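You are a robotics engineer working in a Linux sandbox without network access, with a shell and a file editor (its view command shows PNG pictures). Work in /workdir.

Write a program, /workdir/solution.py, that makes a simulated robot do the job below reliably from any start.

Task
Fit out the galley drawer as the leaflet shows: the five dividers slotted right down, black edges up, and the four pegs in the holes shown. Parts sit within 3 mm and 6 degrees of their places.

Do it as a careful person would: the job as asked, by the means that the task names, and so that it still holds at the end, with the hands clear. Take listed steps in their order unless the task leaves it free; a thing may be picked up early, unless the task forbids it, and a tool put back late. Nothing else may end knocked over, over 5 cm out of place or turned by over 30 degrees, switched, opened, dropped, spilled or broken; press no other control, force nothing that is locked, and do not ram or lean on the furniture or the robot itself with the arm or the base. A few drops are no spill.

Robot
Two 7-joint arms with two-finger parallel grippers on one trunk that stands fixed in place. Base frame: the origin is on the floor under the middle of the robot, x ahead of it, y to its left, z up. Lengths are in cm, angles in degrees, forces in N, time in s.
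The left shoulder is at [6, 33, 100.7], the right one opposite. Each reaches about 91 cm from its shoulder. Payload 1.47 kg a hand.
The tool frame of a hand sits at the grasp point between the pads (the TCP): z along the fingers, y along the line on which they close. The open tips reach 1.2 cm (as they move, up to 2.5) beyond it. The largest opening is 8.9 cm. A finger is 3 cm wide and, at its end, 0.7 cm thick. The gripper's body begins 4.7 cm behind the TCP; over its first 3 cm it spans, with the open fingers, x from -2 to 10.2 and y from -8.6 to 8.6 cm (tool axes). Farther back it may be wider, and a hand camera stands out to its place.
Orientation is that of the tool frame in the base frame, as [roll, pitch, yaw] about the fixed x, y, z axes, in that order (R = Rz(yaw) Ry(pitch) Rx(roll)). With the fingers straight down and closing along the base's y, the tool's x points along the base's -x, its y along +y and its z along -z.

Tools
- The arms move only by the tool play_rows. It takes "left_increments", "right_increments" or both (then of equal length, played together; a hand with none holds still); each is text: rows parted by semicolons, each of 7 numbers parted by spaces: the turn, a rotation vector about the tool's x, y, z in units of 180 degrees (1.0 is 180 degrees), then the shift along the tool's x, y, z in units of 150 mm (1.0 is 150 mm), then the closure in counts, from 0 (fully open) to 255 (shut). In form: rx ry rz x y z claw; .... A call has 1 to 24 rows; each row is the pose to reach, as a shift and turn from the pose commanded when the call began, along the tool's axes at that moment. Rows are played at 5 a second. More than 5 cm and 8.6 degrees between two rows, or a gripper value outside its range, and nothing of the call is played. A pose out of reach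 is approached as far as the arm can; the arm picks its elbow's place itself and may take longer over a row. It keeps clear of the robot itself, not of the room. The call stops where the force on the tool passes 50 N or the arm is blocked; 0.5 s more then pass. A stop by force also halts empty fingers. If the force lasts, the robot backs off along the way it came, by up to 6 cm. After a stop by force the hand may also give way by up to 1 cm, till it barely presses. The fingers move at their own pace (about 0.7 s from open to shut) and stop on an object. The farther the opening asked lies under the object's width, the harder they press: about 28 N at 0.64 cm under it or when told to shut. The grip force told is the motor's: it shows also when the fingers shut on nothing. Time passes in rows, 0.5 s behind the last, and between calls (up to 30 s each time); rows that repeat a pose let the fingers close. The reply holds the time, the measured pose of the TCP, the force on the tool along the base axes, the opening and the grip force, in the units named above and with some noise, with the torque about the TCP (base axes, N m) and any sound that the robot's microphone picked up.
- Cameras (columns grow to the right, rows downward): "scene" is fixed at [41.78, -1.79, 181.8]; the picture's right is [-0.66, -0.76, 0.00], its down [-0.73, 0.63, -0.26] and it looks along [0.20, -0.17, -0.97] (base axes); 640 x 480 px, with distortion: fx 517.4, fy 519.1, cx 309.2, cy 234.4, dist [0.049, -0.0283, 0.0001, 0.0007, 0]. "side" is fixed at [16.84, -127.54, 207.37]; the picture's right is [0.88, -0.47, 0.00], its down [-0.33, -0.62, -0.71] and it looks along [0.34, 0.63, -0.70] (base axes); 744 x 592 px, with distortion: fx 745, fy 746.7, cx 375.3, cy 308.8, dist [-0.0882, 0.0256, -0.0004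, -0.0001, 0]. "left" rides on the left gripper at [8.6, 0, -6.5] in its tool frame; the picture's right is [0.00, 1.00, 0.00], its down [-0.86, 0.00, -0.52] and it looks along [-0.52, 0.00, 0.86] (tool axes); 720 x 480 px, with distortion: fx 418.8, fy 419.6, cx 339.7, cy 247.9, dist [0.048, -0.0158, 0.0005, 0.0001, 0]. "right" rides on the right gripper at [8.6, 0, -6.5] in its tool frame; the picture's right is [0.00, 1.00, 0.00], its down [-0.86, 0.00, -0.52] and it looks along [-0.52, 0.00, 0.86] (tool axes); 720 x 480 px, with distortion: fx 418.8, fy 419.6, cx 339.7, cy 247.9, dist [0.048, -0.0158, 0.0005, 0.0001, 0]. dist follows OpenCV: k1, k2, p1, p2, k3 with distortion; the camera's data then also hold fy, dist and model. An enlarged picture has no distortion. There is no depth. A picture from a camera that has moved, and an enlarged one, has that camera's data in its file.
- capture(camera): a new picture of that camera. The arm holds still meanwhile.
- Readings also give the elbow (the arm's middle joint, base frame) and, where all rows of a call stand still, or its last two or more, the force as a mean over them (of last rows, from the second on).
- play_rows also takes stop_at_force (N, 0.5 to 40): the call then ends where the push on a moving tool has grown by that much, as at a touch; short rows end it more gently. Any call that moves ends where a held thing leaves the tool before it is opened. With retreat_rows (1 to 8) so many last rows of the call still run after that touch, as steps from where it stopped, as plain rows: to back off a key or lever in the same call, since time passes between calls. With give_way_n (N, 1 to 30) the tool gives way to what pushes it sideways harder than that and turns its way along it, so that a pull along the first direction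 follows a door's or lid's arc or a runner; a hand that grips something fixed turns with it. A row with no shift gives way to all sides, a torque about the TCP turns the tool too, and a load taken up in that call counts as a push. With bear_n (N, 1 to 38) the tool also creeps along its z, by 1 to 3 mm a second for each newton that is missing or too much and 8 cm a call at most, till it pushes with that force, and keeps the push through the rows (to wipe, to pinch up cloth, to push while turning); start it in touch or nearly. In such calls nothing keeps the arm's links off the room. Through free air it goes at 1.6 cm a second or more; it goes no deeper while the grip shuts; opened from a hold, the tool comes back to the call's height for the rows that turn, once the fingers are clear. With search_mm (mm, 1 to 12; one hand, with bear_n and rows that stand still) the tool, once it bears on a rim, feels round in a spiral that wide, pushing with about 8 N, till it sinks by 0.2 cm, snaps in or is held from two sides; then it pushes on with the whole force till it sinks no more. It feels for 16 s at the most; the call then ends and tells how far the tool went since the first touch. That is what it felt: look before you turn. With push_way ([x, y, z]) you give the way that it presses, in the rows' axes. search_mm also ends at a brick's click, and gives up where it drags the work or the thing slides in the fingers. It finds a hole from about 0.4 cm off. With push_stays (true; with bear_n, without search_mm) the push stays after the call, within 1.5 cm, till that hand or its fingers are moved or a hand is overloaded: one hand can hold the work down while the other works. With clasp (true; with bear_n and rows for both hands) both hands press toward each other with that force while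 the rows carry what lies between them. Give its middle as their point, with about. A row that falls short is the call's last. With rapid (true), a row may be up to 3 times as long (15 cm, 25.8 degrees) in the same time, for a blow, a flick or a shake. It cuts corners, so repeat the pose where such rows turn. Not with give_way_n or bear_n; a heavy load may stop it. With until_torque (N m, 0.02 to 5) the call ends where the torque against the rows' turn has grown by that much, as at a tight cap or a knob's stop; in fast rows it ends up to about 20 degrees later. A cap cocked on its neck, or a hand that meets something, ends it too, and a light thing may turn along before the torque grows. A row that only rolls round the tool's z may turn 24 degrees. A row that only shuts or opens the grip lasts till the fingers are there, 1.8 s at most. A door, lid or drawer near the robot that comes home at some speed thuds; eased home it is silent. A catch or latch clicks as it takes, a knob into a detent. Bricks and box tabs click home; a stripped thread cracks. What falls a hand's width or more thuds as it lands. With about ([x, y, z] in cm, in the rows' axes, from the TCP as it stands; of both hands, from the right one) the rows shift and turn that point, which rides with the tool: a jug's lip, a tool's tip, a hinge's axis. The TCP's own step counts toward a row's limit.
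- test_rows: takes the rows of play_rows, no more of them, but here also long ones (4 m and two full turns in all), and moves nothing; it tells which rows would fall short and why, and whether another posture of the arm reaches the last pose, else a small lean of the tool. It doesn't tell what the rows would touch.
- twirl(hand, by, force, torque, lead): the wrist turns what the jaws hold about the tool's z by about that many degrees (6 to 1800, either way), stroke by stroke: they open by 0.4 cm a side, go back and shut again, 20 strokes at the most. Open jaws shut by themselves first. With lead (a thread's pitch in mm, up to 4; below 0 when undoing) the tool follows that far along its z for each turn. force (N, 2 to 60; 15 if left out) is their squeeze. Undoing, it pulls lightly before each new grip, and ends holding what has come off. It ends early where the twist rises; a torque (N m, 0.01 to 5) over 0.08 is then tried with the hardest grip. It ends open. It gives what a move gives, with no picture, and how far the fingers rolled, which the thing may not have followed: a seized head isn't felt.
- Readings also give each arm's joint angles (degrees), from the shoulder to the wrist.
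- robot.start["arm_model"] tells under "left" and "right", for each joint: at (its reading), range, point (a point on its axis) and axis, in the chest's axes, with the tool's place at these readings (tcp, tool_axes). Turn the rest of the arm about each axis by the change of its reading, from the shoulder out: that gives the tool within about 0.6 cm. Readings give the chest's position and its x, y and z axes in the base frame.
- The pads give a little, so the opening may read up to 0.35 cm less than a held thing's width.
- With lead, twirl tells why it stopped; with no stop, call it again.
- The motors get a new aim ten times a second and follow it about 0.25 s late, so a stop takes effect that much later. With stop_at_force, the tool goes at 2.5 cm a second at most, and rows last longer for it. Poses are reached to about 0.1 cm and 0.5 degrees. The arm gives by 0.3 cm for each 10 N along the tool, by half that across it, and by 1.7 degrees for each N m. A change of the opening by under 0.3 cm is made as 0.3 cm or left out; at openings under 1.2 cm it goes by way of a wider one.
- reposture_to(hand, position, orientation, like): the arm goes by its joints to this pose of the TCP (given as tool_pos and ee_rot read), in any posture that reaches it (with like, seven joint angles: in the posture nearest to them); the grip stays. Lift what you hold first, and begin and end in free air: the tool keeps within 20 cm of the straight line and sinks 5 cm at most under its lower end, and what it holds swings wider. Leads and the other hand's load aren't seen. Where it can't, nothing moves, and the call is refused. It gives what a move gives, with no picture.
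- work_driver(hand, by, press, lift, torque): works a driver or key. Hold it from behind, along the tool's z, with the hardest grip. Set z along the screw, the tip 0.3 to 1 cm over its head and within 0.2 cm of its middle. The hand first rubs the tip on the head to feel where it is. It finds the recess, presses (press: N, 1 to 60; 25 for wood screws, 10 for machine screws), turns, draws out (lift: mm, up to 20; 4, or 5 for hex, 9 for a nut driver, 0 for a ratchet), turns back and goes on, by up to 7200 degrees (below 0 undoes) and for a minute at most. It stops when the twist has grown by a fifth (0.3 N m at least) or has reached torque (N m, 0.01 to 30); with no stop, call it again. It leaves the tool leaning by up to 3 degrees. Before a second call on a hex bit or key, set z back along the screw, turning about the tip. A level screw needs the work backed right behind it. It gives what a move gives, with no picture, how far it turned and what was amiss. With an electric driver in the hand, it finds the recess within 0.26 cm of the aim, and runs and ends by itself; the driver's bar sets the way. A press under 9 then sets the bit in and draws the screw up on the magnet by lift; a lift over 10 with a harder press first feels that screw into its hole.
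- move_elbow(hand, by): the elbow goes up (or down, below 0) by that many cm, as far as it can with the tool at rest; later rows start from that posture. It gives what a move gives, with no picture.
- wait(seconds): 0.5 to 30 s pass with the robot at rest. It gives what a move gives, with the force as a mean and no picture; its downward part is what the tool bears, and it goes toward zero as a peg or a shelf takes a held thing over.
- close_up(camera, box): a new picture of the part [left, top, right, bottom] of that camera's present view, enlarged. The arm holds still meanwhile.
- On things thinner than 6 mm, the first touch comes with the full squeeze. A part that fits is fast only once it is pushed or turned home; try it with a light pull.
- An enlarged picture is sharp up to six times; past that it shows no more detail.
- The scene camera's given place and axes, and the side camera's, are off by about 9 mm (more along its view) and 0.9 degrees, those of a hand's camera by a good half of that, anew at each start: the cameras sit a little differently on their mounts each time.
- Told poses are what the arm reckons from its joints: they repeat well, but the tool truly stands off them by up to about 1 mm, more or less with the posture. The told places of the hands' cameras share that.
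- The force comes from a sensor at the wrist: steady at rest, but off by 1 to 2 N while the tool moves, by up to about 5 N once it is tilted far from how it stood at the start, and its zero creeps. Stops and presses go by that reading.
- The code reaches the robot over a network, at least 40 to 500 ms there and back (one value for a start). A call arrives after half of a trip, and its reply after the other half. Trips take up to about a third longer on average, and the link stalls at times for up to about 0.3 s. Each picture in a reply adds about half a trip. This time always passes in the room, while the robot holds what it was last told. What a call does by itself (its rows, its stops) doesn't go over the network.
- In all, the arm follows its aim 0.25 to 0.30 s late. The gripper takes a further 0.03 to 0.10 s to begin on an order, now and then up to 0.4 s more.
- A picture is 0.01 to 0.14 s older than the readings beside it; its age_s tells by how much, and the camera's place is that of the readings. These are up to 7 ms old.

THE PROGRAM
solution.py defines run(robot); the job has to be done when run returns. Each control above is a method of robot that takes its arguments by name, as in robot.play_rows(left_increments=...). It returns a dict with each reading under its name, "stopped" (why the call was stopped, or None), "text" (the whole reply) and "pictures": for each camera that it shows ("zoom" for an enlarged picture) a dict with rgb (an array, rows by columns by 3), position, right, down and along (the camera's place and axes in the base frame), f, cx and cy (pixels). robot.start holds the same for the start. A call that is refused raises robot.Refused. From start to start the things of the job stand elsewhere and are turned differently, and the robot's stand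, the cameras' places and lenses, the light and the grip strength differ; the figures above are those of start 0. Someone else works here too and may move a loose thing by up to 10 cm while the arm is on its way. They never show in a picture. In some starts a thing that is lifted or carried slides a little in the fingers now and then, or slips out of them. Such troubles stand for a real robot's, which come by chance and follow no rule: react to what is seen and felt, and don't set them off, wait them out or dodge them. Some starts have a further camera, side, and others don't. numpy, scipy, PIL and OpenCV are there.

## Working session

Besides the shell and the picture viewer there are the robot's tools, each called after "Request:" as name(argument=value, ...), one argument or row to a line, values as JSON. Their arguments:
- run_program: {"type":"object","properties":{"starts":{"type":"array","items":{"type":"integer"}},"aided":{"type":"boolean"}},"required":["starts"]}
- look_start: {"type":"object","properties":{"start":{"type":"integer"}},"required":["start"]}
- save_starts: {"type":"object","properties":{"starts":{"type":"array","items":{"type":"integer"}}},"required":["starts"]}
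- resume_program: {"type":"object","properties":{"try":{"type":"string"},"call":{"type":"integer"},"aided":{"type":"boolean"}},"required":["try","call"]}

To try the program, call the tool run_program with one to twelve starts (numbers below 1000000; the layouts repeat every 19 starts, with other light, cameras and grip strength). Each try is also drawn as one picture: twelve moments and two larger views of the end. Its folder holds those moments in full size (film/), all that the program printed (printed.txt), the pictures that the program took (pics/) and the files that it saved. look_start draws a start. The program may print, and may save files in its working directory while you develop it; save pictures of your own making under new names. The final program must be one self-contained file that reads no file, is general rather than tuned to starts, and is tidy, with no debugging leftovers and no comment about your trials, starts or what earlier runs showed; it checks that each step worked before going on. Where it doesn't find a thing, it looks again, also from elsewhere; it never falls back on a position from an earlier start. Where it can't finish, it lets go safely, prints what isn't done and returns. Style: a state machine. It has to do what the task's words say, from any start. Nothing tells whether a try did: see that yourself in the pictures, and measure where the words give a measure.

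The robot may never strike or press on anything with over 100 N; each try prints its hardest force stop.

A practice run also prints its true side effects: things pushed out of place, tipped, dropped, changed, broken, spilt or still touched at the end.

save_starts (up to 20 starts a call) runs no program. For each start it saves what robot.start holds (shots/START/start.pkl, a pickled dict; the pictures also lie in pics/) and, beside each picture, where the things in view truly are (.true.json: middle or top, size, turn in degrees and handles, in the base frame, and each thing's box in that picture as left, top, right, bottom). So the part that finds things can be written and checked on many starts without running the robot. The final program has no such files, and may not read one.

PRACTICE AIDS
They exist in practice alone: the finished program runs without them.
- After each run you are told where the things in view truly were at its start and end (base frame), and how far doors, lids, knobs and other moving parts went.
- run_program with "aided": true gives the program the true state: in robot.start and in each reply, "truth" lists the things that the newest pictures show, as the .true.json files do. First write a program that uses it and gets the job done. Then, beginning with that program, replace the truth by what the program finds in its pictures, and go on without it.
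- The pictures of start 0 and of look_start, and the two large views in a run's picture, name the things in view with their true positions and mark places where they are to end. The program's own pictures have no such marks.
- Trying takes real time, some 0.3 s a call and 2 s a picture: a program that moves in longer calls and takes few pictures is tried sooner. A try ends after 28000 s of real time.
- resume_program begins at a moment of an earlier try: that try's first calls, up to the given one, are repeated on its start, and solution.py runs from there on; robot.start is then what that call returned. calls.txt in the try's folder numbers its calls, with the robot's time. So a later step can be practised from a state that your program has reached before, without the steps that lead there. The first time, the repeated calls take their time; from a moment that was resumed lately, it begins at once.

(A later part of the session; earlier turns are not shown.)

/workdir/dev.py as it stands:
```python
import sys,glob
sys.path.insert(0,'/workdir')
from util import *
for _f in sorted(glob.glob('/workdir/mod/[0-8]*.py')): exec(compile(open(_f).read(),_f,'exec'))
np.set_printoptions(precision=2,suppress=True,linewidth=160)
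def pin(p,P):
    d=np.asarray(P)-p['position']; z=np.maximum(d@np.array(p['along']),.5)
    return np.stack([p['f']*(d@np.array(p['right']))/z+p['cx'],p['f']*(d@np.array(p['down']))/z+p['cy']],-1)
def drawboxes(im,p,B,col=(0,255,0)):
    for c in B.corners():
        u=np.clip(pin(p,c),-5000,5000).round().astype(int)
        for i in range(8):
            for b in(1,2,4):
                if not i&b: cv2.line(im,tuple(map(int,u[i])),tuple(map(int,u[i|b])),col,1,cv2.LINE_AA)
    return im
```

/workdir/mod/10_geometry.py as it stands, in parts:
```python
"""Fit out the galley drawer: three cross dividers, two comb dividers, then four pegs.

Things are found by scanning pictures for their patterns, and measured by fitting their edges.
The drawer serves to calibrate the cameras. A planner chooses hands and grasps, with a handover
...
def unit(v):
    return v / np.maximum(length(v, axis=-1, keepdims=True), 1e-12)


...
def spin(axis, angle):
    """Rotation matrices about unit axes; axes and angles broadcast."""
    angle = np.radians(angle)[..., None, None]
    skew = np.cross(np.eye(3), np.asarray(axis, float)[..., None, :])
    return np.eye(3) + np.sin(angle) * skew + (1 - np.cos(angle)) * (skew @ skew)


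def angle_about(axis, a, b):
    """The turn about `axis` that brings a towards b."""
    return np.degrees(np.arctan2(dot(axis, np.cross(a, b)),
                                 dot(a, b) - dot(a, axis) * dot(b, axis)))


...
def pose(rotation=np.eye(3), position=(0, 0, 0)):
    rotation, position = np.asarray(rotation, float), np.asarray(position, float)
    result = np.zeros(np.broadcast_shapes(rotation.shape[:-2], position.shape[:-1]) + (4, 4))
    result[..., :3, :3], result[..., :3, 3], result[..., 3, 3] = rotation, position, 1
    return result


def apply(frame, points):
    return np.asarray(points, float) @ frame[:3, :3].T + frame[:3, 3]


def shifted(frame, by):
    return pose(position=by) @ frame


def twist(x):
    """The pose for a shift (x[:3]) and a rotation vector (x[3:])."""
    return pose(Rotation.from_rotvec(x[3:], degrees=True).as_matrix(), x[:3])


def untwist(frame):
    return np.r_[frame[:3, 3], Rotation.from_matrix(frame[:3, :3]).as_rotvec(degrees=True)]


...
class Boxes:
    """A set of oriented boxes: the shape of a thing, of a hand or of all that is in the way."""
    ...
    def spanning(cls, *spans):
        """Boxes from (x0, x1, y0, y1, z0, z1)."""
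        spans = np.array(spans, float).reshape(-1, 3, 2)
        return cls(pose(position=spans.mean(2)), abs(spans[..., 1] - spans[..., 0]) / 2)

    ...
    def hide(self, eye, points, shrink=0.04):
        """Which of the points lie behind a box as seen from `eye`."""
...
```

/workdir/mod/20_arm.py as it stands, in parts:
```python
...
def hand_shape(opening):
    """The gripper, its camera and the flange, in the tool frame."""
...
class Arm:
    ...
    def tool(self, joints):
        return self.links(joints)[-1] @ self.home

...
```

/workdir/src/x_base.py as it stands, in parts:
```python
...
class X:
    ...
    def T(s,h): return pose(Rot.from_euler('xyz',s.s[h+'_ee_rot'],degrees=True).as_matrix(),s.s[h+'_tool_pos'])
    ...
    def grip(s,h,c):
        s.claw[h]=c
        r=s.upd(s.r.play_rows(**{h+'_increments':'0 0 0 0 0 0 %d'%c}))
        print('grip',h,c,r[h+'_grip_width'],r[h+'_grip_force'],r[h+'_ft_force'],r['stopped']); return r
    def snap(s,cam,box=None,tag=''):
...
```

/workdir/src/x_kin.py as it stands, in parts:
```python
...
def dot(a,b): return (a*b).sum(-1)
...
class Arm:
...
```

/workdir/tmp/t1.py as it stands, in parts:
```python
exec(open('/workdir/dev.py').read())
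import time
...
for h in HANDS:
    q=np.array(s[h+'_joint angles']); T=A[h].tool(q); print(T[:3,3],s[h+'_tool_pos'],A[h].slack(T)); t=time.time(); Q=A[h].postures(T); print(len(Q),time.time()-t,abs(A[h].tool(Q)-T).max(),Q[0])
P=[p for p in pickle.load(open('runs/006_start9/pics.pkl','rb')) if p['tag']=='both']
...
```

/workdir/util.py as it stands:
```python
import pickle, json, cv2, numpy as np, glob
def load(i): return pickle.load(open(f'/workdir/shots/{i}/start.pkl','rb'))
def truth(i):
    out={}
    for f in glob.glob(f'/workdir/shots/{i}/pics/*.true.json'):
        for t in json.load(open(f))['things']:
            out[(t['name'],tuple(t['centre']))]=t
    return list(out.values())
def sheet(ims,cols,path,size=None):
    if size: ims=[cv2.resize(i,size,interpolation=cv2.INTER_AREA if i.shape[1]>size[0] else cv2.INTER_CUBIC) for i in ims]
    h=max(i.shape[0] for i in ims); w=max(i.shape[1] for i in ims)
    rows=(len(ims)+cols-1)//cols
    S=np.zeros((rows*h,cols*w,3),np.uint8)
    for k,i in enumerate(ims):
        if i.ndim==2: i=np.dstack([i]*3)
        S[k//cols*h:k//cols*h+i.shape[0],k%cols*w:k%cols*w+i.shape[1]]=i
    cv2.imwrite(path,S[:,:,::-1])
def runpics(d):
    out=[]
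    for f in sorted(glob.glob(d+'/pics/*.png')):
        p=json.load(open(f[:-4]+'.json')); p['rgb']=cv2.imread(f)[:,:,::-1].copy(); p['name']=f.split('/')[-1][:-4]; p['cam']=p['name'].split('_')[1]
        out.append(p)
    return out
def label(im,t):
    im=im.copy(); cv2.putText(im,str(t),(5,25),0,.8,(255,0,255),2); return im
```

View /workdir/tmp/a.png

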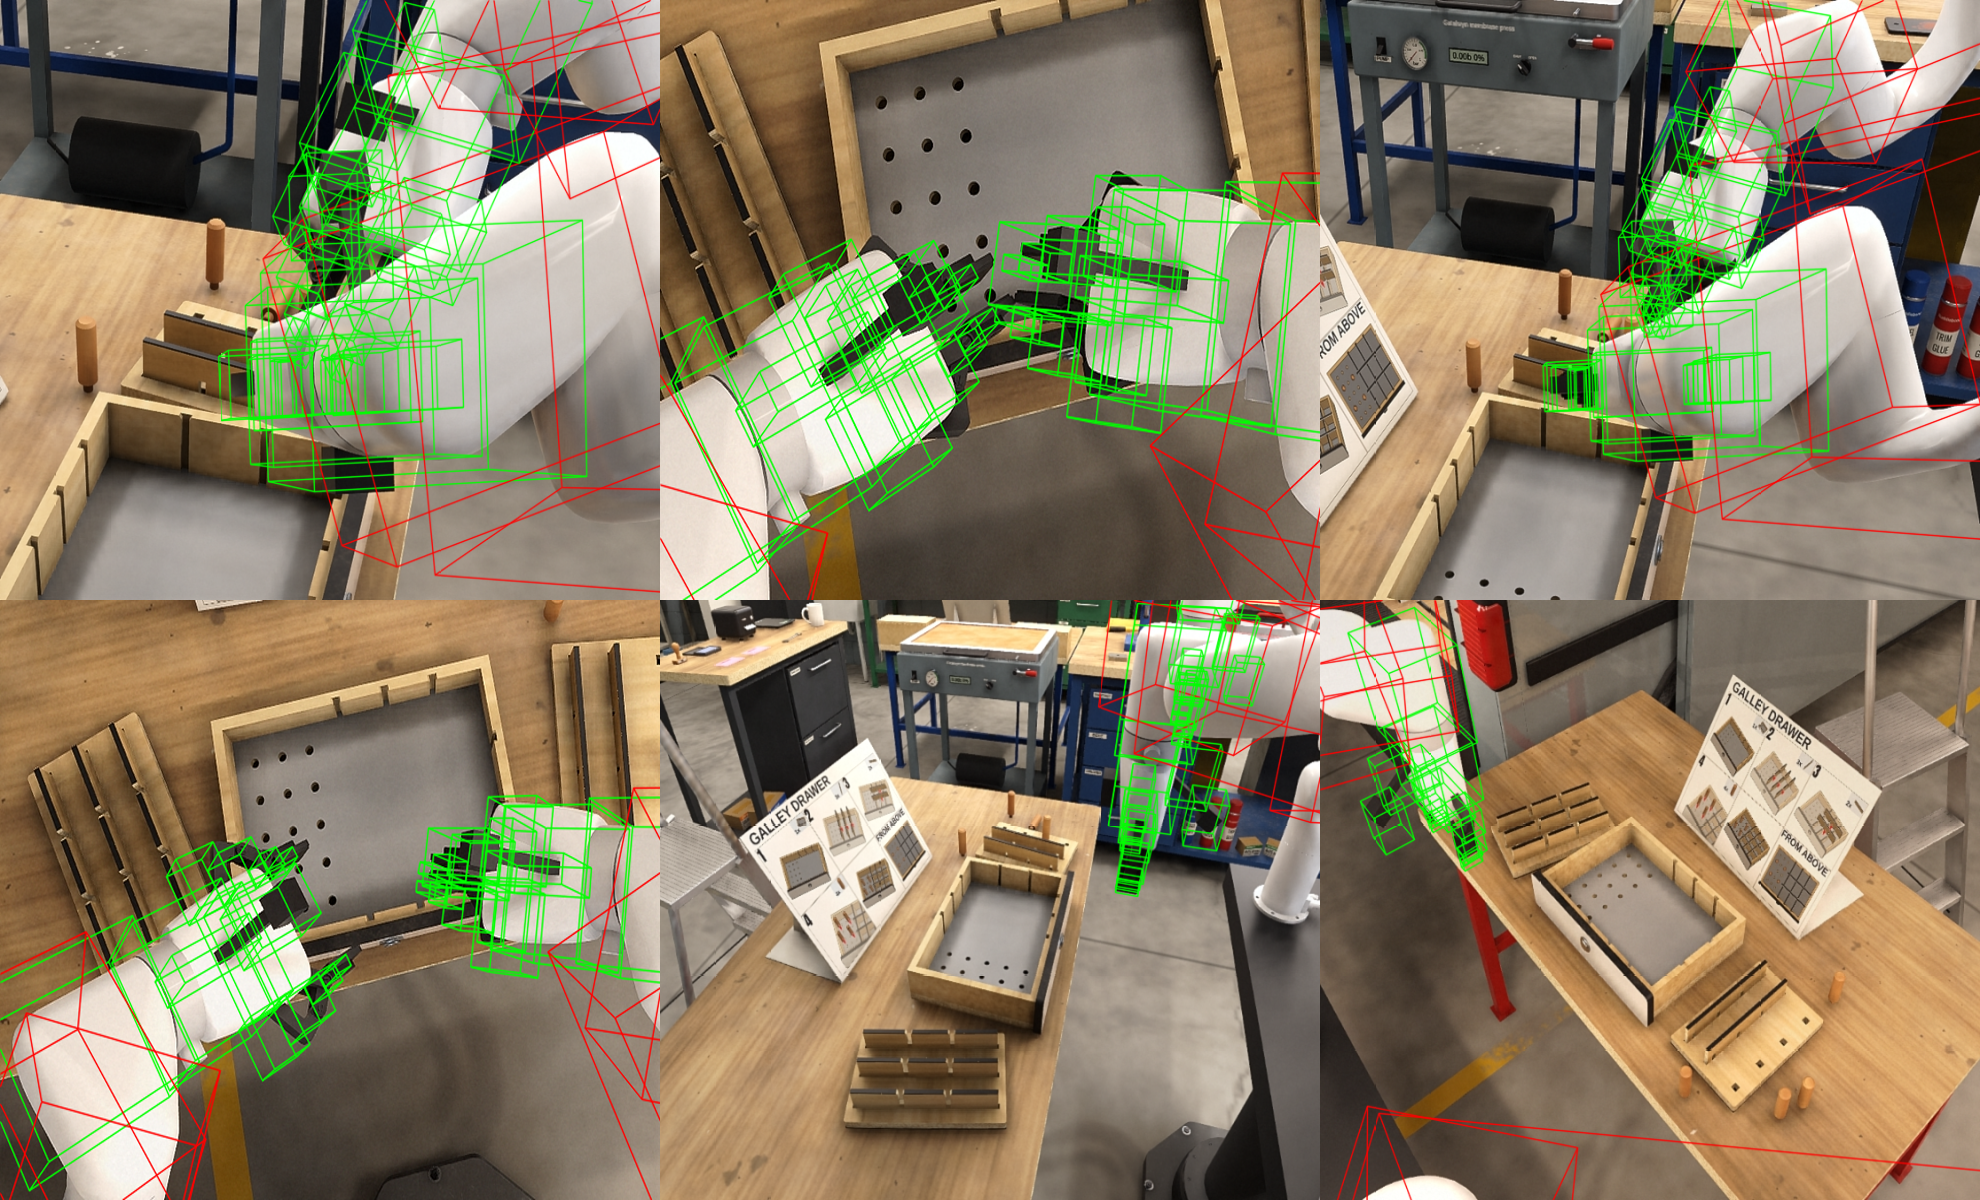

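```bash
cd /workdir/mod && cat > 30_things.py <<'EOF'
# --------------------------------------------------------------------------------------- things

# Edge samples in a thing's frame. `rise` points to the side on which `channel` is higher.
Edges = namedtuple("Edges", "point along rise channel")
# A way to rest on the table: the pose over a spot of it, and the marks (x, y, z, cue, weight)
# by which a scan knows it. Turns about the vertical are tried in steps over `turns` degrees.
Stance = namedtuple("Stance", "rest marks turns step")


def line(a, b, rise, channel, spacing=0.8):
    a, b = np.array(a, float), np.array(b, float)
    count = max(2, round(length(b - a) / spacing))
    return [(a + (b - a) * (k + 0.5) / count, unit(b - a), rise, channel) for k in range(count)]


def ring(count):
    return spin(Z, np.arange(count) * 360 / count) @ X


def outline(span, eye, channel):
    """The silhouette of a box whose surroundings are higher in `channel`."""
    bounds, samples = np.reshape(span, (3, 2)), []
    for (i, j), (m, n) in product(((0, 1), (1, 2), (2, 0)), product((0, 1), repeat=2)):
        normals = np.eye(3)[[i, j]] * [[2 * m - 1], [2 * n - 1]]
        ends = bounds.T.copy()
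        ends[:, i], ends[:, j] = bounds[i, m], bounds[j, n]
        if np.prod(normals @ (eye - ends[0])) < 0:
            middle, reach = ends.mean(0), (ends[1] - ends[0]) / 2
            reach *= 1 - 0.08 / max(length(reach), 0.16)
            samples += line(middle - reach, middle + reach, normals.sum(0), channel)
    return samples


def marks(xs, ys, zs, cue, weight):
    """A grid of marks that share `weight`."""
    grid = list(product(xs, ys, zs))
    return [(*point, cue, weight / len(grid)) for point in grid]


class Thing:
    name = "thing"
    shape = Boxes()
    stances = ()
    hides_own_edges = False

    def __init__(self, frame):
        self.pose = frame

    @property
    def position(self):
        return self.pose[:3, 3]

    def boxes(self):
        return self.shape.at(self.pose)


class Drawer(Thing):
    """Origin on the table under the box; x towards the divider end, y towards the back."""

    name = "drawer"
    hides_own_edges = True
    INNER, OUTER, FLOOR, RIM = (16, 10.8), (17.2, 12), 1.6, 6.8
    HOLES = tuple(product((-13.5, -10, -6.5), (-8, -4, 0, 4, 8)))
    CROSS_GROOVES, COMB_GROOVES = (-2, 4, 10), (-3.6, 3.6)
    shape = Boxes.spanning((-17.2, 17.2, -12, 12, 0, FLOOR), (-17.2, 17.2, 10.8, 12, 0, RIM),
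                           (-17.2, 17.2, -12, -10.8, 0, RIM), (16, 17.2, -12, 12, 0, RIM),
                           (-17.2, -16, -12, 12, 0, RIM), (-18, 18, -13.5, -12, 0, 7.8),
                           (-2, 2, -14.2, -13.5, 2, 6))
    stances = [Stance(pose(), marks((-13.5, -10, -6.5), (-8, -4, 0, 4, 8), [FLOOR], "dark", 0.5)
                      + marks(range(-15, 16, 5), [-12.75], [7.8], "dark", 0.2)
                      + marks((-11.7, -4, 1, 7, 12), (-6, 0, 6), [FLOOR], "pale", 0.4)
                      + marks(range(-15, 16, 5), [11.4], [RIM], "pale", -0.2)
                      + marks((-16.6, 16.6), (-8, 0, 8), [RIM], "pale", -0.2), 360, 2.5)]

    def edges(self, eye):
        (a, b), (outer_a, outer_b), floor, rim = self.INNER, self.OUTER, self.FLOOR, self.RIM
        samples = [((*hole, floor) + 0.5 * way, np.cross(Z, way), way, "blue")
                   for hole in self.HOLES for way in ring(8)]
        samples += line((1 - a, outer_b, rim), (a - 1, outer_b, rim), -Y, "red", 1.2)
        for s in (-1, 1):
            samples += line((1 - a, s * b, floor), (a - 1, s * b, floor), s * Y + Z, "warm", 1.2)
            samples += line((s * a, 1 - b, floor), (s * a, b - 1, floor), s * X + Z, "warm", 1.2)
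            if s * eye[1] < b - 2:
                samples += line((1 - a, s * b, rim), (a - 1, s * b, rim), s * Y, "red", 1.2)
            if s * eye[0] < a - 2:
                samples += line((s * a, 1 - b, rim), (s * a, b - 1, rim), s * X, "red", 1.2)
            samples += line((s * outer_a, -b, rim), (s * outer_a, b, rim), -s * X, "red", 1.2)
        return samples


class Leaflet(Thing):
    """Origin on the table under the middle of its lower edge; x away from the reader."""

    name = "leaflet"
    HALF_WIDTH, HEIGHT = 21, 29.7
    SHEET = pose(spin(Y, 30))
    shape = (Boxes.spanning((-0.3, 1, -21.3, 21.3, 0, 30)).at(SHEET)
             + Boxes.spanning((0, 16, -21.3, 21.3, 0, 1)))
    stances = [Stance(pose(), marks([0.3], range(-18, 19, 6), [0.6], "pale", 0.4)
                      + marks([-1.2], range(-18, 19, 6), [0.6], "pale", -0.4)
                      + [mark for up in (3, 8, 13) for y, weight in ((20.3, 0.2), (22.2, -0.2))
                         for mark in marks([up * 0.577], (-y, y), [up], "pale", weight)], 360, 3)]

    def edges(self, eye):
        foot, head = (apply(self.SHEET, up * Z) for up in (0, self.HEIGHT))
        side = self.HALF_WIDTH * Y
        return (line(foot - side, foot + side, -head, "warm", 1.5)
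                + line(foot + side, head + side, Y, "warm", 1.5)
                + line(foot - side, head - side, -Y, "warm", 1.5))


class Board(Thing):
    """A rack in which dividers stand; only something to keep clear of."""

    name = "parts board"
    THICKNESS = 1.8

    def __init__(self, frame, half_length, half_width):
        super().__init__(frame)
        self.shape = Boxes.spanning((-half_length, half_length, -half_width, half_width,
                                     0, self.THICKNESS))


class Part(Thing):
    """A thing to be fitted; origin in its middle, z up as it sits in the drawer."""

    def __init__(self, frame):
        super().__init__(frame)
        self.seat = None


def divider_stances(strips, half_length):
    xs = [x for a, b in strips for x in np.linspace(a + 0.4, b - 0.4, round((b - a) / 1.4))]
    gaps = [(b + c) / 2 for (_, b), (c, _) in zip(strips, strips[1:])]
    pattern = (marks(xs, [0], [5.4], "dark", 1)
               + marks((-half_length - 1, half_length + 1), [0], [5.4], "dark", -0.2)
               + marks(xs[::2], (-1.2, 1.2), [5.4], "dark", -0.3))
    if gaps:
        pattern += marks(gaps, [0], [5.4], "dark", -0.15)
    return [Stance(pose(position=2.9 * Z), pattern, 180, 2)]


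class Divider(Part):
    """x along its length, z towards the black edge."""

    THICKNESS = 0.6
    STRIPS = ()

    def edges(self, eye):
        return [sample for a, b in self.STRIPS
                for sample in outline((a, b, -0.32, 0.32, 2.38, 2.51), eye, "red")]


class Cross(Divider):
    name = "cross divider"
    HALF_LENGTH = 11.25
    STRIPS = ((-11.25, -4.17), (-3.03, 3.03), (4.17, 11.25))
    shape = Boxes.spanning((-11.25, 11.25, -0.3, 0.3, -2.5, 2.5))
    stances = divider_stances(STRIPS, HALF_LENGTH)
    alike = pose(spin(Z, [0, 180]))


class Comb(Divider):
    """The end at +x goes into the drawer's end wall."""

    name = "comb divider"
    HALF_LENGTH = 10
    STRIPS = ((-10, 10),)
    NOTCHES = (-8.38, -2.38, 3.62)
    shape = Boxes.spanning((-10, 10, -0.3, 0.3, -2.5, 2.5))
    stances = divider_stances(STRIPS, HALF_LENGTH)
    alike = pose()[None]


class Peg(Part):
    """The pin is at -z."""

    name = "peg"
    THICKNESS = 2.0
    shape = Boxes.spanning((-1, 1, -1, 1, -2.5, 3.5), (-0.5, 0.5, -0.5, 0.5, -3.5, -2.5))
    alike = pose(spin(Z, np.arange(0, 360, 15)))
    stances = [Stance(pose(position=3.5 * Z), marks([0], [0], (2, 3.5, 5, 6.6), "orange", 1), 1, 1),
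               Stance(pose(spin(Y, 90), Z),
                      marks((-2, -1, 0, 1, 2, 3), (-0.4, 0.4), [1], "orange", 1), 180, 10)]
    # Rims of the turned profile: radius, height, slope of the surface normal above and below.
    RIMS = ((0.73, 3.5, 90, 45), (1, 3.23, 45, 0), (1, -2.5, 0, -90), (0.5, -3.38, 0, -45),
            (0.38, -3.5, -45, -90))

    def edges(self, eye):
        samples, heading, away = [], angle_about(Z, X, eye), max(length(eye[:2]), 1e-6)
        for radius, low, high in ((1, -2.3, 3.1), (0.5, -3.35, -2.55)):
            for s in (-1, 1) if away > 1.5 else ():
                out = spin(Z, heading + s * np.degrees(np.arccos(radius / away))) @ X
                samples += line(radius * out + low * Z, radius * out + high * Z, -out, "orange", 0.3)
        for (radius, z, *slopes), out in product(self.RIMS, ring(24)):
            point = radius * out + z * Z
            normals = [out * np.cos(s) + Z * np.sin(s) for s in np.radians(slopes)]
            if np.prod(normals @ (eye - point)) < 0:
                samples.append((point, np.cross(Z, out), -np.sum(normals, 0), "orange"))
        return [sample for sample in samples if not self.under_shoulder(sample[0], eye)]

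    @staticmethod
    def under_shoulder(point, eye):
        """Whether the body covers a point of the pin, or lies behind it."""
        if point[2] > -2.52:
            return False
        return length((point + (eye - point) * (-2.5 - point[2]) / (eye[2] - point[2]))[:2]) < 1.1


EOF
cat > 40_vision.py <<'EOF'
# --------------------------------------------------------------------------------------- vision

class Camera:
    """What is known of the error in a camera's told pose, as a twist in its own frame."""

    def __init__(self, name):
        self.name = name
        self.offset = np.zeros(6)
        self.tolerance = np.repeat((0.5, 0.5) if name in HANDS else (0.9, 0.8), 3)
        self.wobble = np.repeat((0.05, 0.08) if name in HANDS else (0.01, 0.01), 3)
        self.spread = np.diag(self.tolerance ** 2)


class View:
    """One picture, with the boxes of the robot as it stood."""

    def __init__(self, camera, picture, robot_shape):
        self.camera, self.robot_shape = camera, robot_shape
        axes = np.column_stack([picture[key] for key in ("right", "down", "along")])
        self.told = pose(Rotation.from_matrix(axes).as_matrix(), picture["position"])
        self.slip = np.zeros(6)
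        self.focal = np.array([picture["f"], picture.get("fy", picture["f"])])
        self.centre = np.array([picture["cx"], picture["cy"]])
        self.distortion = picture.get("dist", np.zeros(5))
        rgb = picture["rgb"].astype(np.float32)
        self.size = np.array(rgb.shape[1::-1])
        red, green, blue = np.moveaxis(np.log(cv2.GaussianBlur(rgb, (0, 0), 0.7) + 10), 2, 0)
        self.channels = {"red": rgb[..., 0] / 255, "blue": rgb[..., 2] / 255,
                         "light": np.log(rgb.mean(2) + 10), "warm": (red - blue) / 3,
                         "orange": red - green}

    @property
    def frame(self):
        return self.told @ twist(self.camera.offset + self.slip)

    def project(self, points):
        """Pixels of points in the base frame; those behind the camera fall far outside."""
        local = apply(inverse(self.frame), points)
        x, y = np.moveaxis(local[..., :2] / np.maximum(local[..., 2:], 1e-3), -1, 0)
        k1, k2, p1, p2, k3 = self.distortion
        r = np.minimum(x * x + y * y, 1.5)
        gain = 1 + r * (k1 + r * (k2 + r * k3))
        bent = [x * gain + 2 * p1 * x * y + p2 * (r + 2 * x * x),
                y * gain + 2 * p2 * x * y + p1 * (r + 2 * y * y)]
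        return np.where(local[..., 2:] > 1, np.stack(bent, -1) * self.focal + self.centre, -1e4)

    def shows(self, points, scenery):
        pixels = self.project(points)
        inside = ((pixels > 4) & (pixels < self.size - 5)).all(-1)
        return inside & ~(scenery + self.robot_shape).hide(self.frame[:3, 3], points)

    def values(self, channel, pixels):
        return map_coordinates(self.channels[channel], [pixels[..., 1], pixels[..., 0]],
                               order=1, mode="nearest")

    def find_edges(self, thing, scenery, reach):
        """Searches across each visible edge sample, `reach` cm to both sides, for its step."""
        samples = thing.edges(apply(inverse(thing.pose), self.frame[:3, 3]))
        edges = Edges(*map(np.array, zip(*samples)))
        shown = self.shows(apply(thing.pose, edges.point), scenery)
        local, along, rise, channels = (field[shown] for field in edges)
        points = apply(thing.pose, local)
        pixels = self.project(points)
        along = unit(self.project(apply(thing.pose, local + 0.01 * along)) - pixels)
        across = along[:, ::-1] * (-1, 1)
        rising = self.project(apply(thing.pose, local + 0.01 * rise)) - pixels
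        across *= np.sign(dot(across, rising))[:, None]
        scale = self.focal[0] / apply(inverse(self.frame), points)[:, 2]
        radius = np.maximum(reach * scale, 1.5)
        ticks = np.arange(-24, 25) * np.maximum(radius / 20, 0.4)[:, None]
        profiles = np.zeros(ticks.shape)
        for channel, aside in product(set(channels), (-1, 0, 1)):
            i = channels == channel
            spots = (pixels[i] + aside * along[i])[:, None] + ticks[i, :, None] * across[i, None]
            profiles[i] += self.values(channel, spots) / 3
        slope = gaussian_filter1d(profiles, 2, axis=1, order=1)
        peaks = (slope[:, 1:-1] >= slope[:, :-2]) & (slope[:, 1:-1] > slope[:, 2:])
        worth = peaks * slope[:, 1:-1] * np.exp(-0.5 * (ticks[:, 1:-1] / radius[:, None]) ** 2)
        rows, best = np.arange(len(points)), worth.argmax(1) + 1
        before, top, after = (slope[rows, best + k] for k in (-1, 0, 1))
        fraction = 0.5 * (before - after) / np.minimum(before - 2 * top + after, -1e-9)
        miss = ticks[rows, best] + np.clip(fraction, -1, 1) * ticks[:, 25]
        found = (worth[rows, best - 1] > 0.002) & (top > 0.004)
        return Sighting(self, thing, len(points), local[found],
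                        (pixels + miss[:, None] * across)[found], across[found],
                        np.hypot(0.35, 0.012 * scale[found]), radius[found])


class Sighting(namedtuple("Sighting", "view thing expected points pixels across noise radius")):
    """The edge points of one thing that were found in one view."""

    def errors(self):
        pixels = self.view.project(apply(self.thing.pose, self.points))
        return dot(pixels - self.pixels, self.across)

    def agreeing(self):
        return int((abs(self.errors()) < 2 * self.noise).sum())

    def slopes(self, pivot):
        """How the errors change with a twist of the camera, and with one of the thing."""
        points, frame = apply(self.thing.pose, self.points), self.view.frame
        seen = apply(inverse(frame), points)
        pull = self.across * self.view.focal
        pull = np.c_[pull, -dot(pull, seen[:, :2]) / seen[:, 2]] / seen[:, 2:]
        push = pull @ frame[:3, :3].T @ pivot[:3, :3]
        return (-np.c_[pull, np.radians(np.cross(seen, pull))],
                np.c_[push, np.radians(np.cross(apply(inverse(pivot), points), push))])


def upright(thing, shift=2.0, turn=10.0, lift=0.001, lean=0.001):
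    """The freedom of a thing that stands on something: its pivot and its tolerances there."""
    return pose(position=thing.position), np.array([shift, shift, lift, lean, lean, turn])


def fit(views, freedoms, others=(), reach=0.8, calibrate=False):
    """Moves the things in `freedoms` till their edges agree with the views.

    `others` only hide edges. With `calibrate` the cameras' offsets are solved for as well.
    Returns for each thing the share of its visible edge samples that agree, and their count.
    """
    things = list(freedoms)
    cameras = list({view.camera.name: view.camera for view in views}.values()) * calibrate
    block = {key: slice(6 * k, 6 * k + 6) for k, key in enumerate(things + views + cameras)}
    starts = {thing: thing.pose for thing in things}
    state, prior = np.zeros(6 * len(block)), np.zeros((6 * len(block),) * 2)
    for thing, (_, tolerance) in freedoms.items():
        prior[block[thing], block[thing]] = np.diag(tolerance ** -2.0)
    for view in views:
        spread = np.diag(view.camera.wobble ** 2) + view.camera.spread * (not calibrate)
        state[block[view]], prior[block[view], block[view]] = view.slip, inverse(spread)
    for camera in cameras:
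        state[block[camera]] = camera.offset
        prior[block[camera], block[camera]] = np.diag(camera.tolerance ** -2.0)

    def scenery(thing):
        return sum((other.boxes() for other in {*things, *others}
                    if other is not thing or thing.hides_own_edges), Boxes())

    for radius in np.geomspace(reach, 0.06, 5):
        sightings = [view.find_edges(thing, scenery(thing), radius)
                     for view, thing in product(views, things)]
        for softness in (1, 0.6, 0.35, 0.2):
            normal, gradient = prior.copy(), prior @ state
            for seen in sightings:
                errors, slopes = seen.errors(), np.zeros((len(seen.points), len(state)))
                by_camera, slopes[:, block[seen.thing]] = seen.slopes(freedoms[seen.thing][0])
                for key in [seen.view] + [seen.view.camera] * calibrate:
                    slopes[:, block[key]] = by_camera
                limit = np.maximum(softness * seen.radius, seen.noise)
                weighted = slopes.T / seen.noise ** 2 / (1 + (errors / limit) ** 2) ** 2
                normal += weighted @ slopes
                gradient += weighted @ errors
            state = state - np.linalg.solve(normal, gradient)
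            for thing, (pivot, _) in freedoms.items():
                thing.pose = pivot @ twist(state[block[thing]]) @ inverse(pivot) @ starts[thing]
            for view in views:
                view.slip = state[block[view]]
            for camera in cameras:
                camera.offset = state[block[camera]]
    for camera in cameras:
        camera.spread = 4 * inverse(normal)[block[camera], block[camera]]
    agreement = {}
    for thing in things:
        mine = [seen for seen in sightings if seen.thing is thing]
        count = sum(seen.agreeing() for seen in mine)
        agreement[thing] = Agreement(count / max(sum(seen.expected for seen in mine), 1), count)
    return agreement


Agreement = namedtuple("Agreement", "share count")


class Scan:
    """Looks for patterns all over the table, in views laid onto level planes."""

    CELL = 0.3
    XS, YS = np.arange(46, 112, CELL), np.arange(-75, 75, CELL)

    def __init__(self, views, table, scenery=Boxes()):
        self.views, self.table, self.planes = views, table, {}
        self.masks = [self.mask(view, scenery + view.robot_shape) for view in views]

    @staticmethod
    def mask(view, boxes):
        """The pixels that none of the boxes covers."""
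        mask = np.ones(view.size[::-1], np.uint8)
        for corners in view.project(boxes.corners()):
            if abs(corners).max() < 9000:
                cv2.fillConvexPoly(mask, cv2.convexHull(corners.round().astype(np.int32)), 0)
        return mask

    def cue(self, name, height):
        """How dark, pale or orange each cell is against its surroundings, from 0 to 1."""
        if (name, height) not in self.planes:
            grid = np.stack(np.meshgrid(self.XS, self.YS, [self.table + height], indexing="ij"), -1)
            total, count = 0, 0
            for view, mask in zip(self.views, self.masks):
                pixels = view.project(grid[:, :, 0]).astype(np.float32)
                shown = cv2.remap(mask, pixels, None, cv2.INTER_NEAREST)
                channel = view.channels[{"dark": "light", "pale": "warm", "orange": "orange"}[name]]
                plane = cv2.remap(cv2.blur(channel, (2, 2)) if False else channel, pixels, None,
                                  cv2.INTER_LINEAR, borderMode=cv2.BORDER_REPLICATE)
                wood = np.percentile(plane[shown > 0], 70) if shown.any() else 1
                if name == "dark":
                    plane = cv2.morphologyEx(plane, cv2.MORPH_BLACKHAT, np.ones((9, 9))) / 0.9
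                elif name == "pale":
                    plane = (wood - plane) / 0.15
                else:
                    plane = cv2.morphologyEx(np.maximum(plane, wood), cv2.MORPH_TOPHAT,
                                             np.ones((15, 15))) / 0.13
                total, count = total + np.clip(plane, 0, 1) * shown, count + shown
            self.planes[name, height] = (total / np.maximum(count, 1)).astype(np.float32)
        return self.planes[name, height]

    def find(self, kind, most=1, least=0.3, apart=2.5):
        """The best places for a kind of thing, as (score, thing), the best first."""
        shape, border, options = (len(self.XS), len(self.YS)), 90, []
        best, which = np.full(shape, -1, np.float32), np.zeros(shape, int)
        for stance in kind.stances:
            planes = {(cue, z): np.pad(self.cue(cue, z), border) for _, _, z, cue, _ in stance.marks}
            for turn in spin(Z, np.arange(0, stance.turns, stance.step)):
                score = np.zeros(shape, np.float32)
                for x, y, z, cue, weight in stance.marks:
                    i, j = (turn[:2, :2] @ (x, y) / self.CELL).round().astype(int) + border
                    score += weight * planes[cue, z][i:i + shape[0], j:j + shape[1]]
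                which[score > best] = len(options)
                best = np.maximum(best, score)
                options.append(pose(turn) @ stance.rest)
        found = []
        peaks = np.argwhere((best > least) & (best == cv2.dilate(best, np.ones((5, 5)))))
        for i, j in sorted(peaks, key=lambda cell: -best[tuple(cell)])[:200]:
            thing = kind(shifted(options[which[i, j]], (self.XS[i], self.YS[j], self.table)))
            if len(found) < most and all(thing.boxes().gap(other.boxes()) > 0 for _, other in found):
                found.append((float(best[i, j]), thing))
        return found


EOF
cd /workdir && cat >> dev.py <<'EOF'
def yaw_of(T): return np.degrees(np.arctan2(T[1,0],T[0,0]))
def drawedges(v,rgb,things,sc=1,scenery=None):
    im=cv2.resize(rgb,None,fx=sc,fy=sc,interpolation=cv2.INTER_CUBIC)
    for t in things:
        if not hasattr(t,'edges'): continue
        P=apply(t.pose,np.array([e[0] for e in t.edges(apply(inverse(t.pose),v.frame[:3,3]))]))
        sc_=sum((o.boxes() for o in things if o is not t or t.hides_own_edges),Boxes())
        for u in v.project(P[v.shows(P,sc_)]): cv2.circle(im,(int(round((u[0]+.5)*sc-.5)),int(round((u[1]+.5)*sc-.5))),1,(0,255,255),-1)
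    return im
def robot_shape(s):
    B=Boxes()
    for h in HANDS:
        a=Arm(s,h); q=s[h+'_joint angles']; B=B+a.shape(q)+hand_shape(s[h+'_grip_width']).at(a.tool(q))
    return B
def true_drawer(t):
    R=spin(Z,t['yaw']); return pose(R,np.r_[t['centre'][:2],74]+1.05*R[:,1])
EOF
cat > tmp/t2.py <<'EOF'
exec(open('/workdir/dev.py').read())
import time
ims=[]
for i in range(19):
    s=load(i); t0=time.time(); p=s['pictures']['scene']; v=View(Camera('scene'),p,robot_shape(s)); tr=truth(i)
    S=Scan([v],74); (sd,d),=S.find(Drawer); a=fit([v],{d:upright(d)})
    D=true_drawer([t for t in tr if t['name']=='galley drawer'][0])
    S=Scan([v],74,d.boxes()); L=S.find(Leaflet,2); l=L[0][1]; b=fit([v],{l:upright(l)},[d],reach=1.5)
    S=Scan([v],74,d.boxes()+l.boxes()); C=S.find(Cross,7); M=S.find(Comb,7); G=S.find(Peg,6)
    def tag(t,name): 
        c=[length(np.array(k['centre'][:2])-t.position[:2]) for k in tr if k['name']==name]; return '*' if c and min(c)<3.5 else ''
    print(i,'%.1fs'%(time.time()-t0),'D %.2f %.2f'%(sd,a[d].share),untwist(inverse(D)@d.pose)[[0,1,5]].round(1),'L',[round(x[0],2) for x in L],'%.2f'%b[l].share,l.position[:2].round(0),round(yaw_of(l.pose)),'X',' '.join('%.2f%s'%(x,tag(t,'cross divider')) for x,t in C),'M',' '.join('%.2f%s'%(x,tag(t,'comb divider')) for x,t in M),'P',' '.join('%.2f%s%s'%(x,tag(t,'bowl peg'),'_' if t.pose[2,2]<.5 else '') for x,t in G))
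    ims.append(label(drawedges(v,p['rgb'],[d,l]+[t for _,t in C[:5]+G[:4]]),i))
sheet(ims[:9],3,'tmp/a.png'); sheet(ims[9:],4,'tmp/b.png',(480,360))
EOF
python tmp/t2.py
```

```text
0 0.9s D 0.98 0.89 [-0.6  2.  -0.4] L [0.9, 0.69] 0.98 [ 93. -17.] 4 X 0.96* 0.93* 0.92* 0.67 0.66 0.50 0.48 M 0.81 0.80 0.77 0.77 0.71 0.71 0.68* P 1.00 1.00* 1.00* 1.00* 1.00* 0.52
1 1.0s D 0.95 0.96 [-0.8  3.2  0.3] L [0.95, 0.7] 0.97 [97. 10.] -6 X 0.90* 0.87* 0.85* 0.70 0.69 0.32 M 0.93* 0.89* 0.74 0.74 0.72 0.32 0.32 P 1.00 1.00 1.00 1.00 1.00
2 1.0s D 0.99 0.92 [-0.5  1.3 -0.2] L [0.84, 0.71] 1.00 [90. 10.] -2 X 0.81* 0.77* 0.71* 0.62 0.61 0.42 0.38 M 0.90 0.89 0.84 0.81* 0.74* 0.48 0.46 P 1.00 1.00 1.00 1.00 1.00 1.00
3 0.9s D 0.91 0.91 [-2.2  2.1 -1. ] L [0.87, 0.57] 1.00 [101.   5.] -2 X 0.94* 0.88* 0.86* 0.80 0.60 0.57 0.53 M 0.95 0.84 0.81* 0.78 0.77 0.76* 0.75 P 1.00 1.00 1.00 1.00* 1.00* 1.00*
4 0.9s D 1.00 0.91 [-0.6  1.4 -0.1] L [0.92, 0.84] 0.98 [93.  2.] 0 X 0.87* 0.86* 0.76* 0.67 0.64 0.63 0.56 M 0.91* 0.86* 0.84 0.83 0.82 0.79 0.75 P 1.00* 1.00* 1.00* 0.93* 0.49 0.45
5 0.9s D 0.96 0.95 [0.2 1.7 0.6] L [0.89, 0.47] 0.95 [96.  9.] -5 X 0.96* 0.91* 0.88* 0.61 0.44 0.42 0.41 M 0.80 0.79 0.74 0.74 0.59 0.52 0.50* P 1.00 1.00 1.00 1.00 1.00 1.00
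6 0.9s D 0.99 0.90 [0.8 0.6 0.6] L [0.94, 0.77] 0.80 [88. 22.] 0 X 0.93* 0.92* 0.92* 0.64 0.62 0.35 0.35 M 0.83* 0.82 0.81 0.80 0.79* 0.47 0.45 P 1.00 1.00 1.00* 1.00* 1.00* 0.54
7 0.9s D 0.91 0.85 [-0.1  1.6 -0.5] L [0.84, 0.8] 0.79 [97.  4.] -15 X 0.93* 0.90* 0.88* 0.71 0.71 0.34 M 0.94* 0.92* 0.77 0.76 0.73 0.40 0.38 P 1.00 1.00* 0.99* 0.94* 0.83 0.77*
8 0.9s D 0.99 0.98 [-0.9  1.5 -0.4] L [0.88, 0.78] 0.77 [97.  8.] -4 X 0.82* 0.82* 0.77* 0.57 0.56 0.30 M 0.77 0.77* 0.75 0.75* 0.74 0.38 0.37 P 1.00 1.00 1.00* 1.00* 1.00* 0.97*
9 1.0s D 0.98 0.95 [0.4 2.3 0.3] L [0.91, 0.69] 1.00 [95. -6.] -4 X 0.90* 0.89* 0.88* 0.66 0.65 0.64 0.42 M 0.88* 0.82 0.81* 0.78 0.78 0.77 0.60 P 1.00* 1.00* 1.00* 0.92* 0.58 0.57
10 1.0s D 1.01 0.91 [0.4 2.2 0.1] L [0.78, 0.72] 0.73 [98. -9.] -7 X 0.93* 0.91* 0.90* 0.72 0.70 0.68 0.55 M 0.87* 0.86* 0.80 0.78 0.76 0.73 0.66 P 1.00 1.00 1.00 1.00 1.00 1.00
11 0.9s D 0.99 0.89 [ 0.5  2.2 -0.6] L [0.87, 0.75] 1.00 [90. -4.] -1 X 0.93* 0.92* 0.87* 0.74 0.62 0.60 0.54 M 0.85 0.83 0.82* 0.79 0.78 0.74* 0.72* P 1.00 1.00 1.00 1.00 1.00* 1.00
12 0.9s D 0.99 0.96 [ 0.4 -0.1 -0.4] L [0.85, 0.77] 0.94 [95. -0.] 0 X 0.93* 0.92* 0.89* 0.67 0.62 0.44 0.36 M 0.88* 0.84 0.83 0.83 0.79* 0.53 0.47 P 1.00* 1.00* 1.00* 0.96* 0.53_ 0.46
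13 0.9s D 0.99 0.91 [ 1.7  1.9 -0.4] L [0.91, 0.63] 0.80 [97. -4.] -7 X 0.94* 0.93* 0.92* 0.70 0.69 0.49 0.39 M 0.94* 0.93* 0.82 0.82 0.79 0.65 0.44 P 1.00 1.00 1.00 1.00 1.00 0.93*
14 0.9s D 0.92 0.94 [0.2 0.7 0.9] L [0.87, 0.73] 1.00 [96. -3.] 1 X 0.91* 0.87* 0.86* 0.58 0.58 0.38 M 0.81 0.78 0.74 0.74* 0.73* 0.47 0.38 P 1.00* 1.00* 1.00 1.00 1.00_ 1.00_
15 0.9s D 0.99 0.98 [ 1.3  1.8 -1.7] L [0.91, 0.61] 0.97 [92.  5.] 2 X 0.89* 0.88* 0.88* 0.57 0.55 0.51 0.41 M 0.82 0.81 0.76 0.68* 0.67* 0.66* 0.55 P 1.00* 1.00* 1.00* 1.00* 1.00 1.00
16 0.9s D 0.94 0.97 [-0.6  0.7 -0.1] L [0.94, 0.7] 0.85 [ 94. -11.] 5 X 0.92* 0.90* 0.85* 0.73 0.71 0.45 0.44 M 0.96* 0.93* 0.81 0.81 0.78 0.56 0.54 P 1.00 1.00 1.00 1.00* 1.00* 1.00*
17 1.0s D 1.01 0.94 [-0.6  1.2 -0.2] L [0.82, 0.74] 0.97 [94.  3.] -5 X 0.83* 0.83* 0.83* 0.75 0.64 0.54 0.53 M 0.85 0.83 0.82 0.81 0.77 0.77 0.67* P 1.00* 1.00* 1.00* 1.00* 1.00 1.00
18 1.0s D 0.97 0.95 [-0.3  2.9 -0.7] L [0.91, 0.7] 0.93 [98.  2.] 2 X 0.94* 0.92* 0.89* 0.71 0.64 0.54 0.52 M 0.89 0.88 0.86 0.82 0.75* 0.72 0.70* P 1.00* 1.00* 1.00* 1.00* 0.74 0.64_
```

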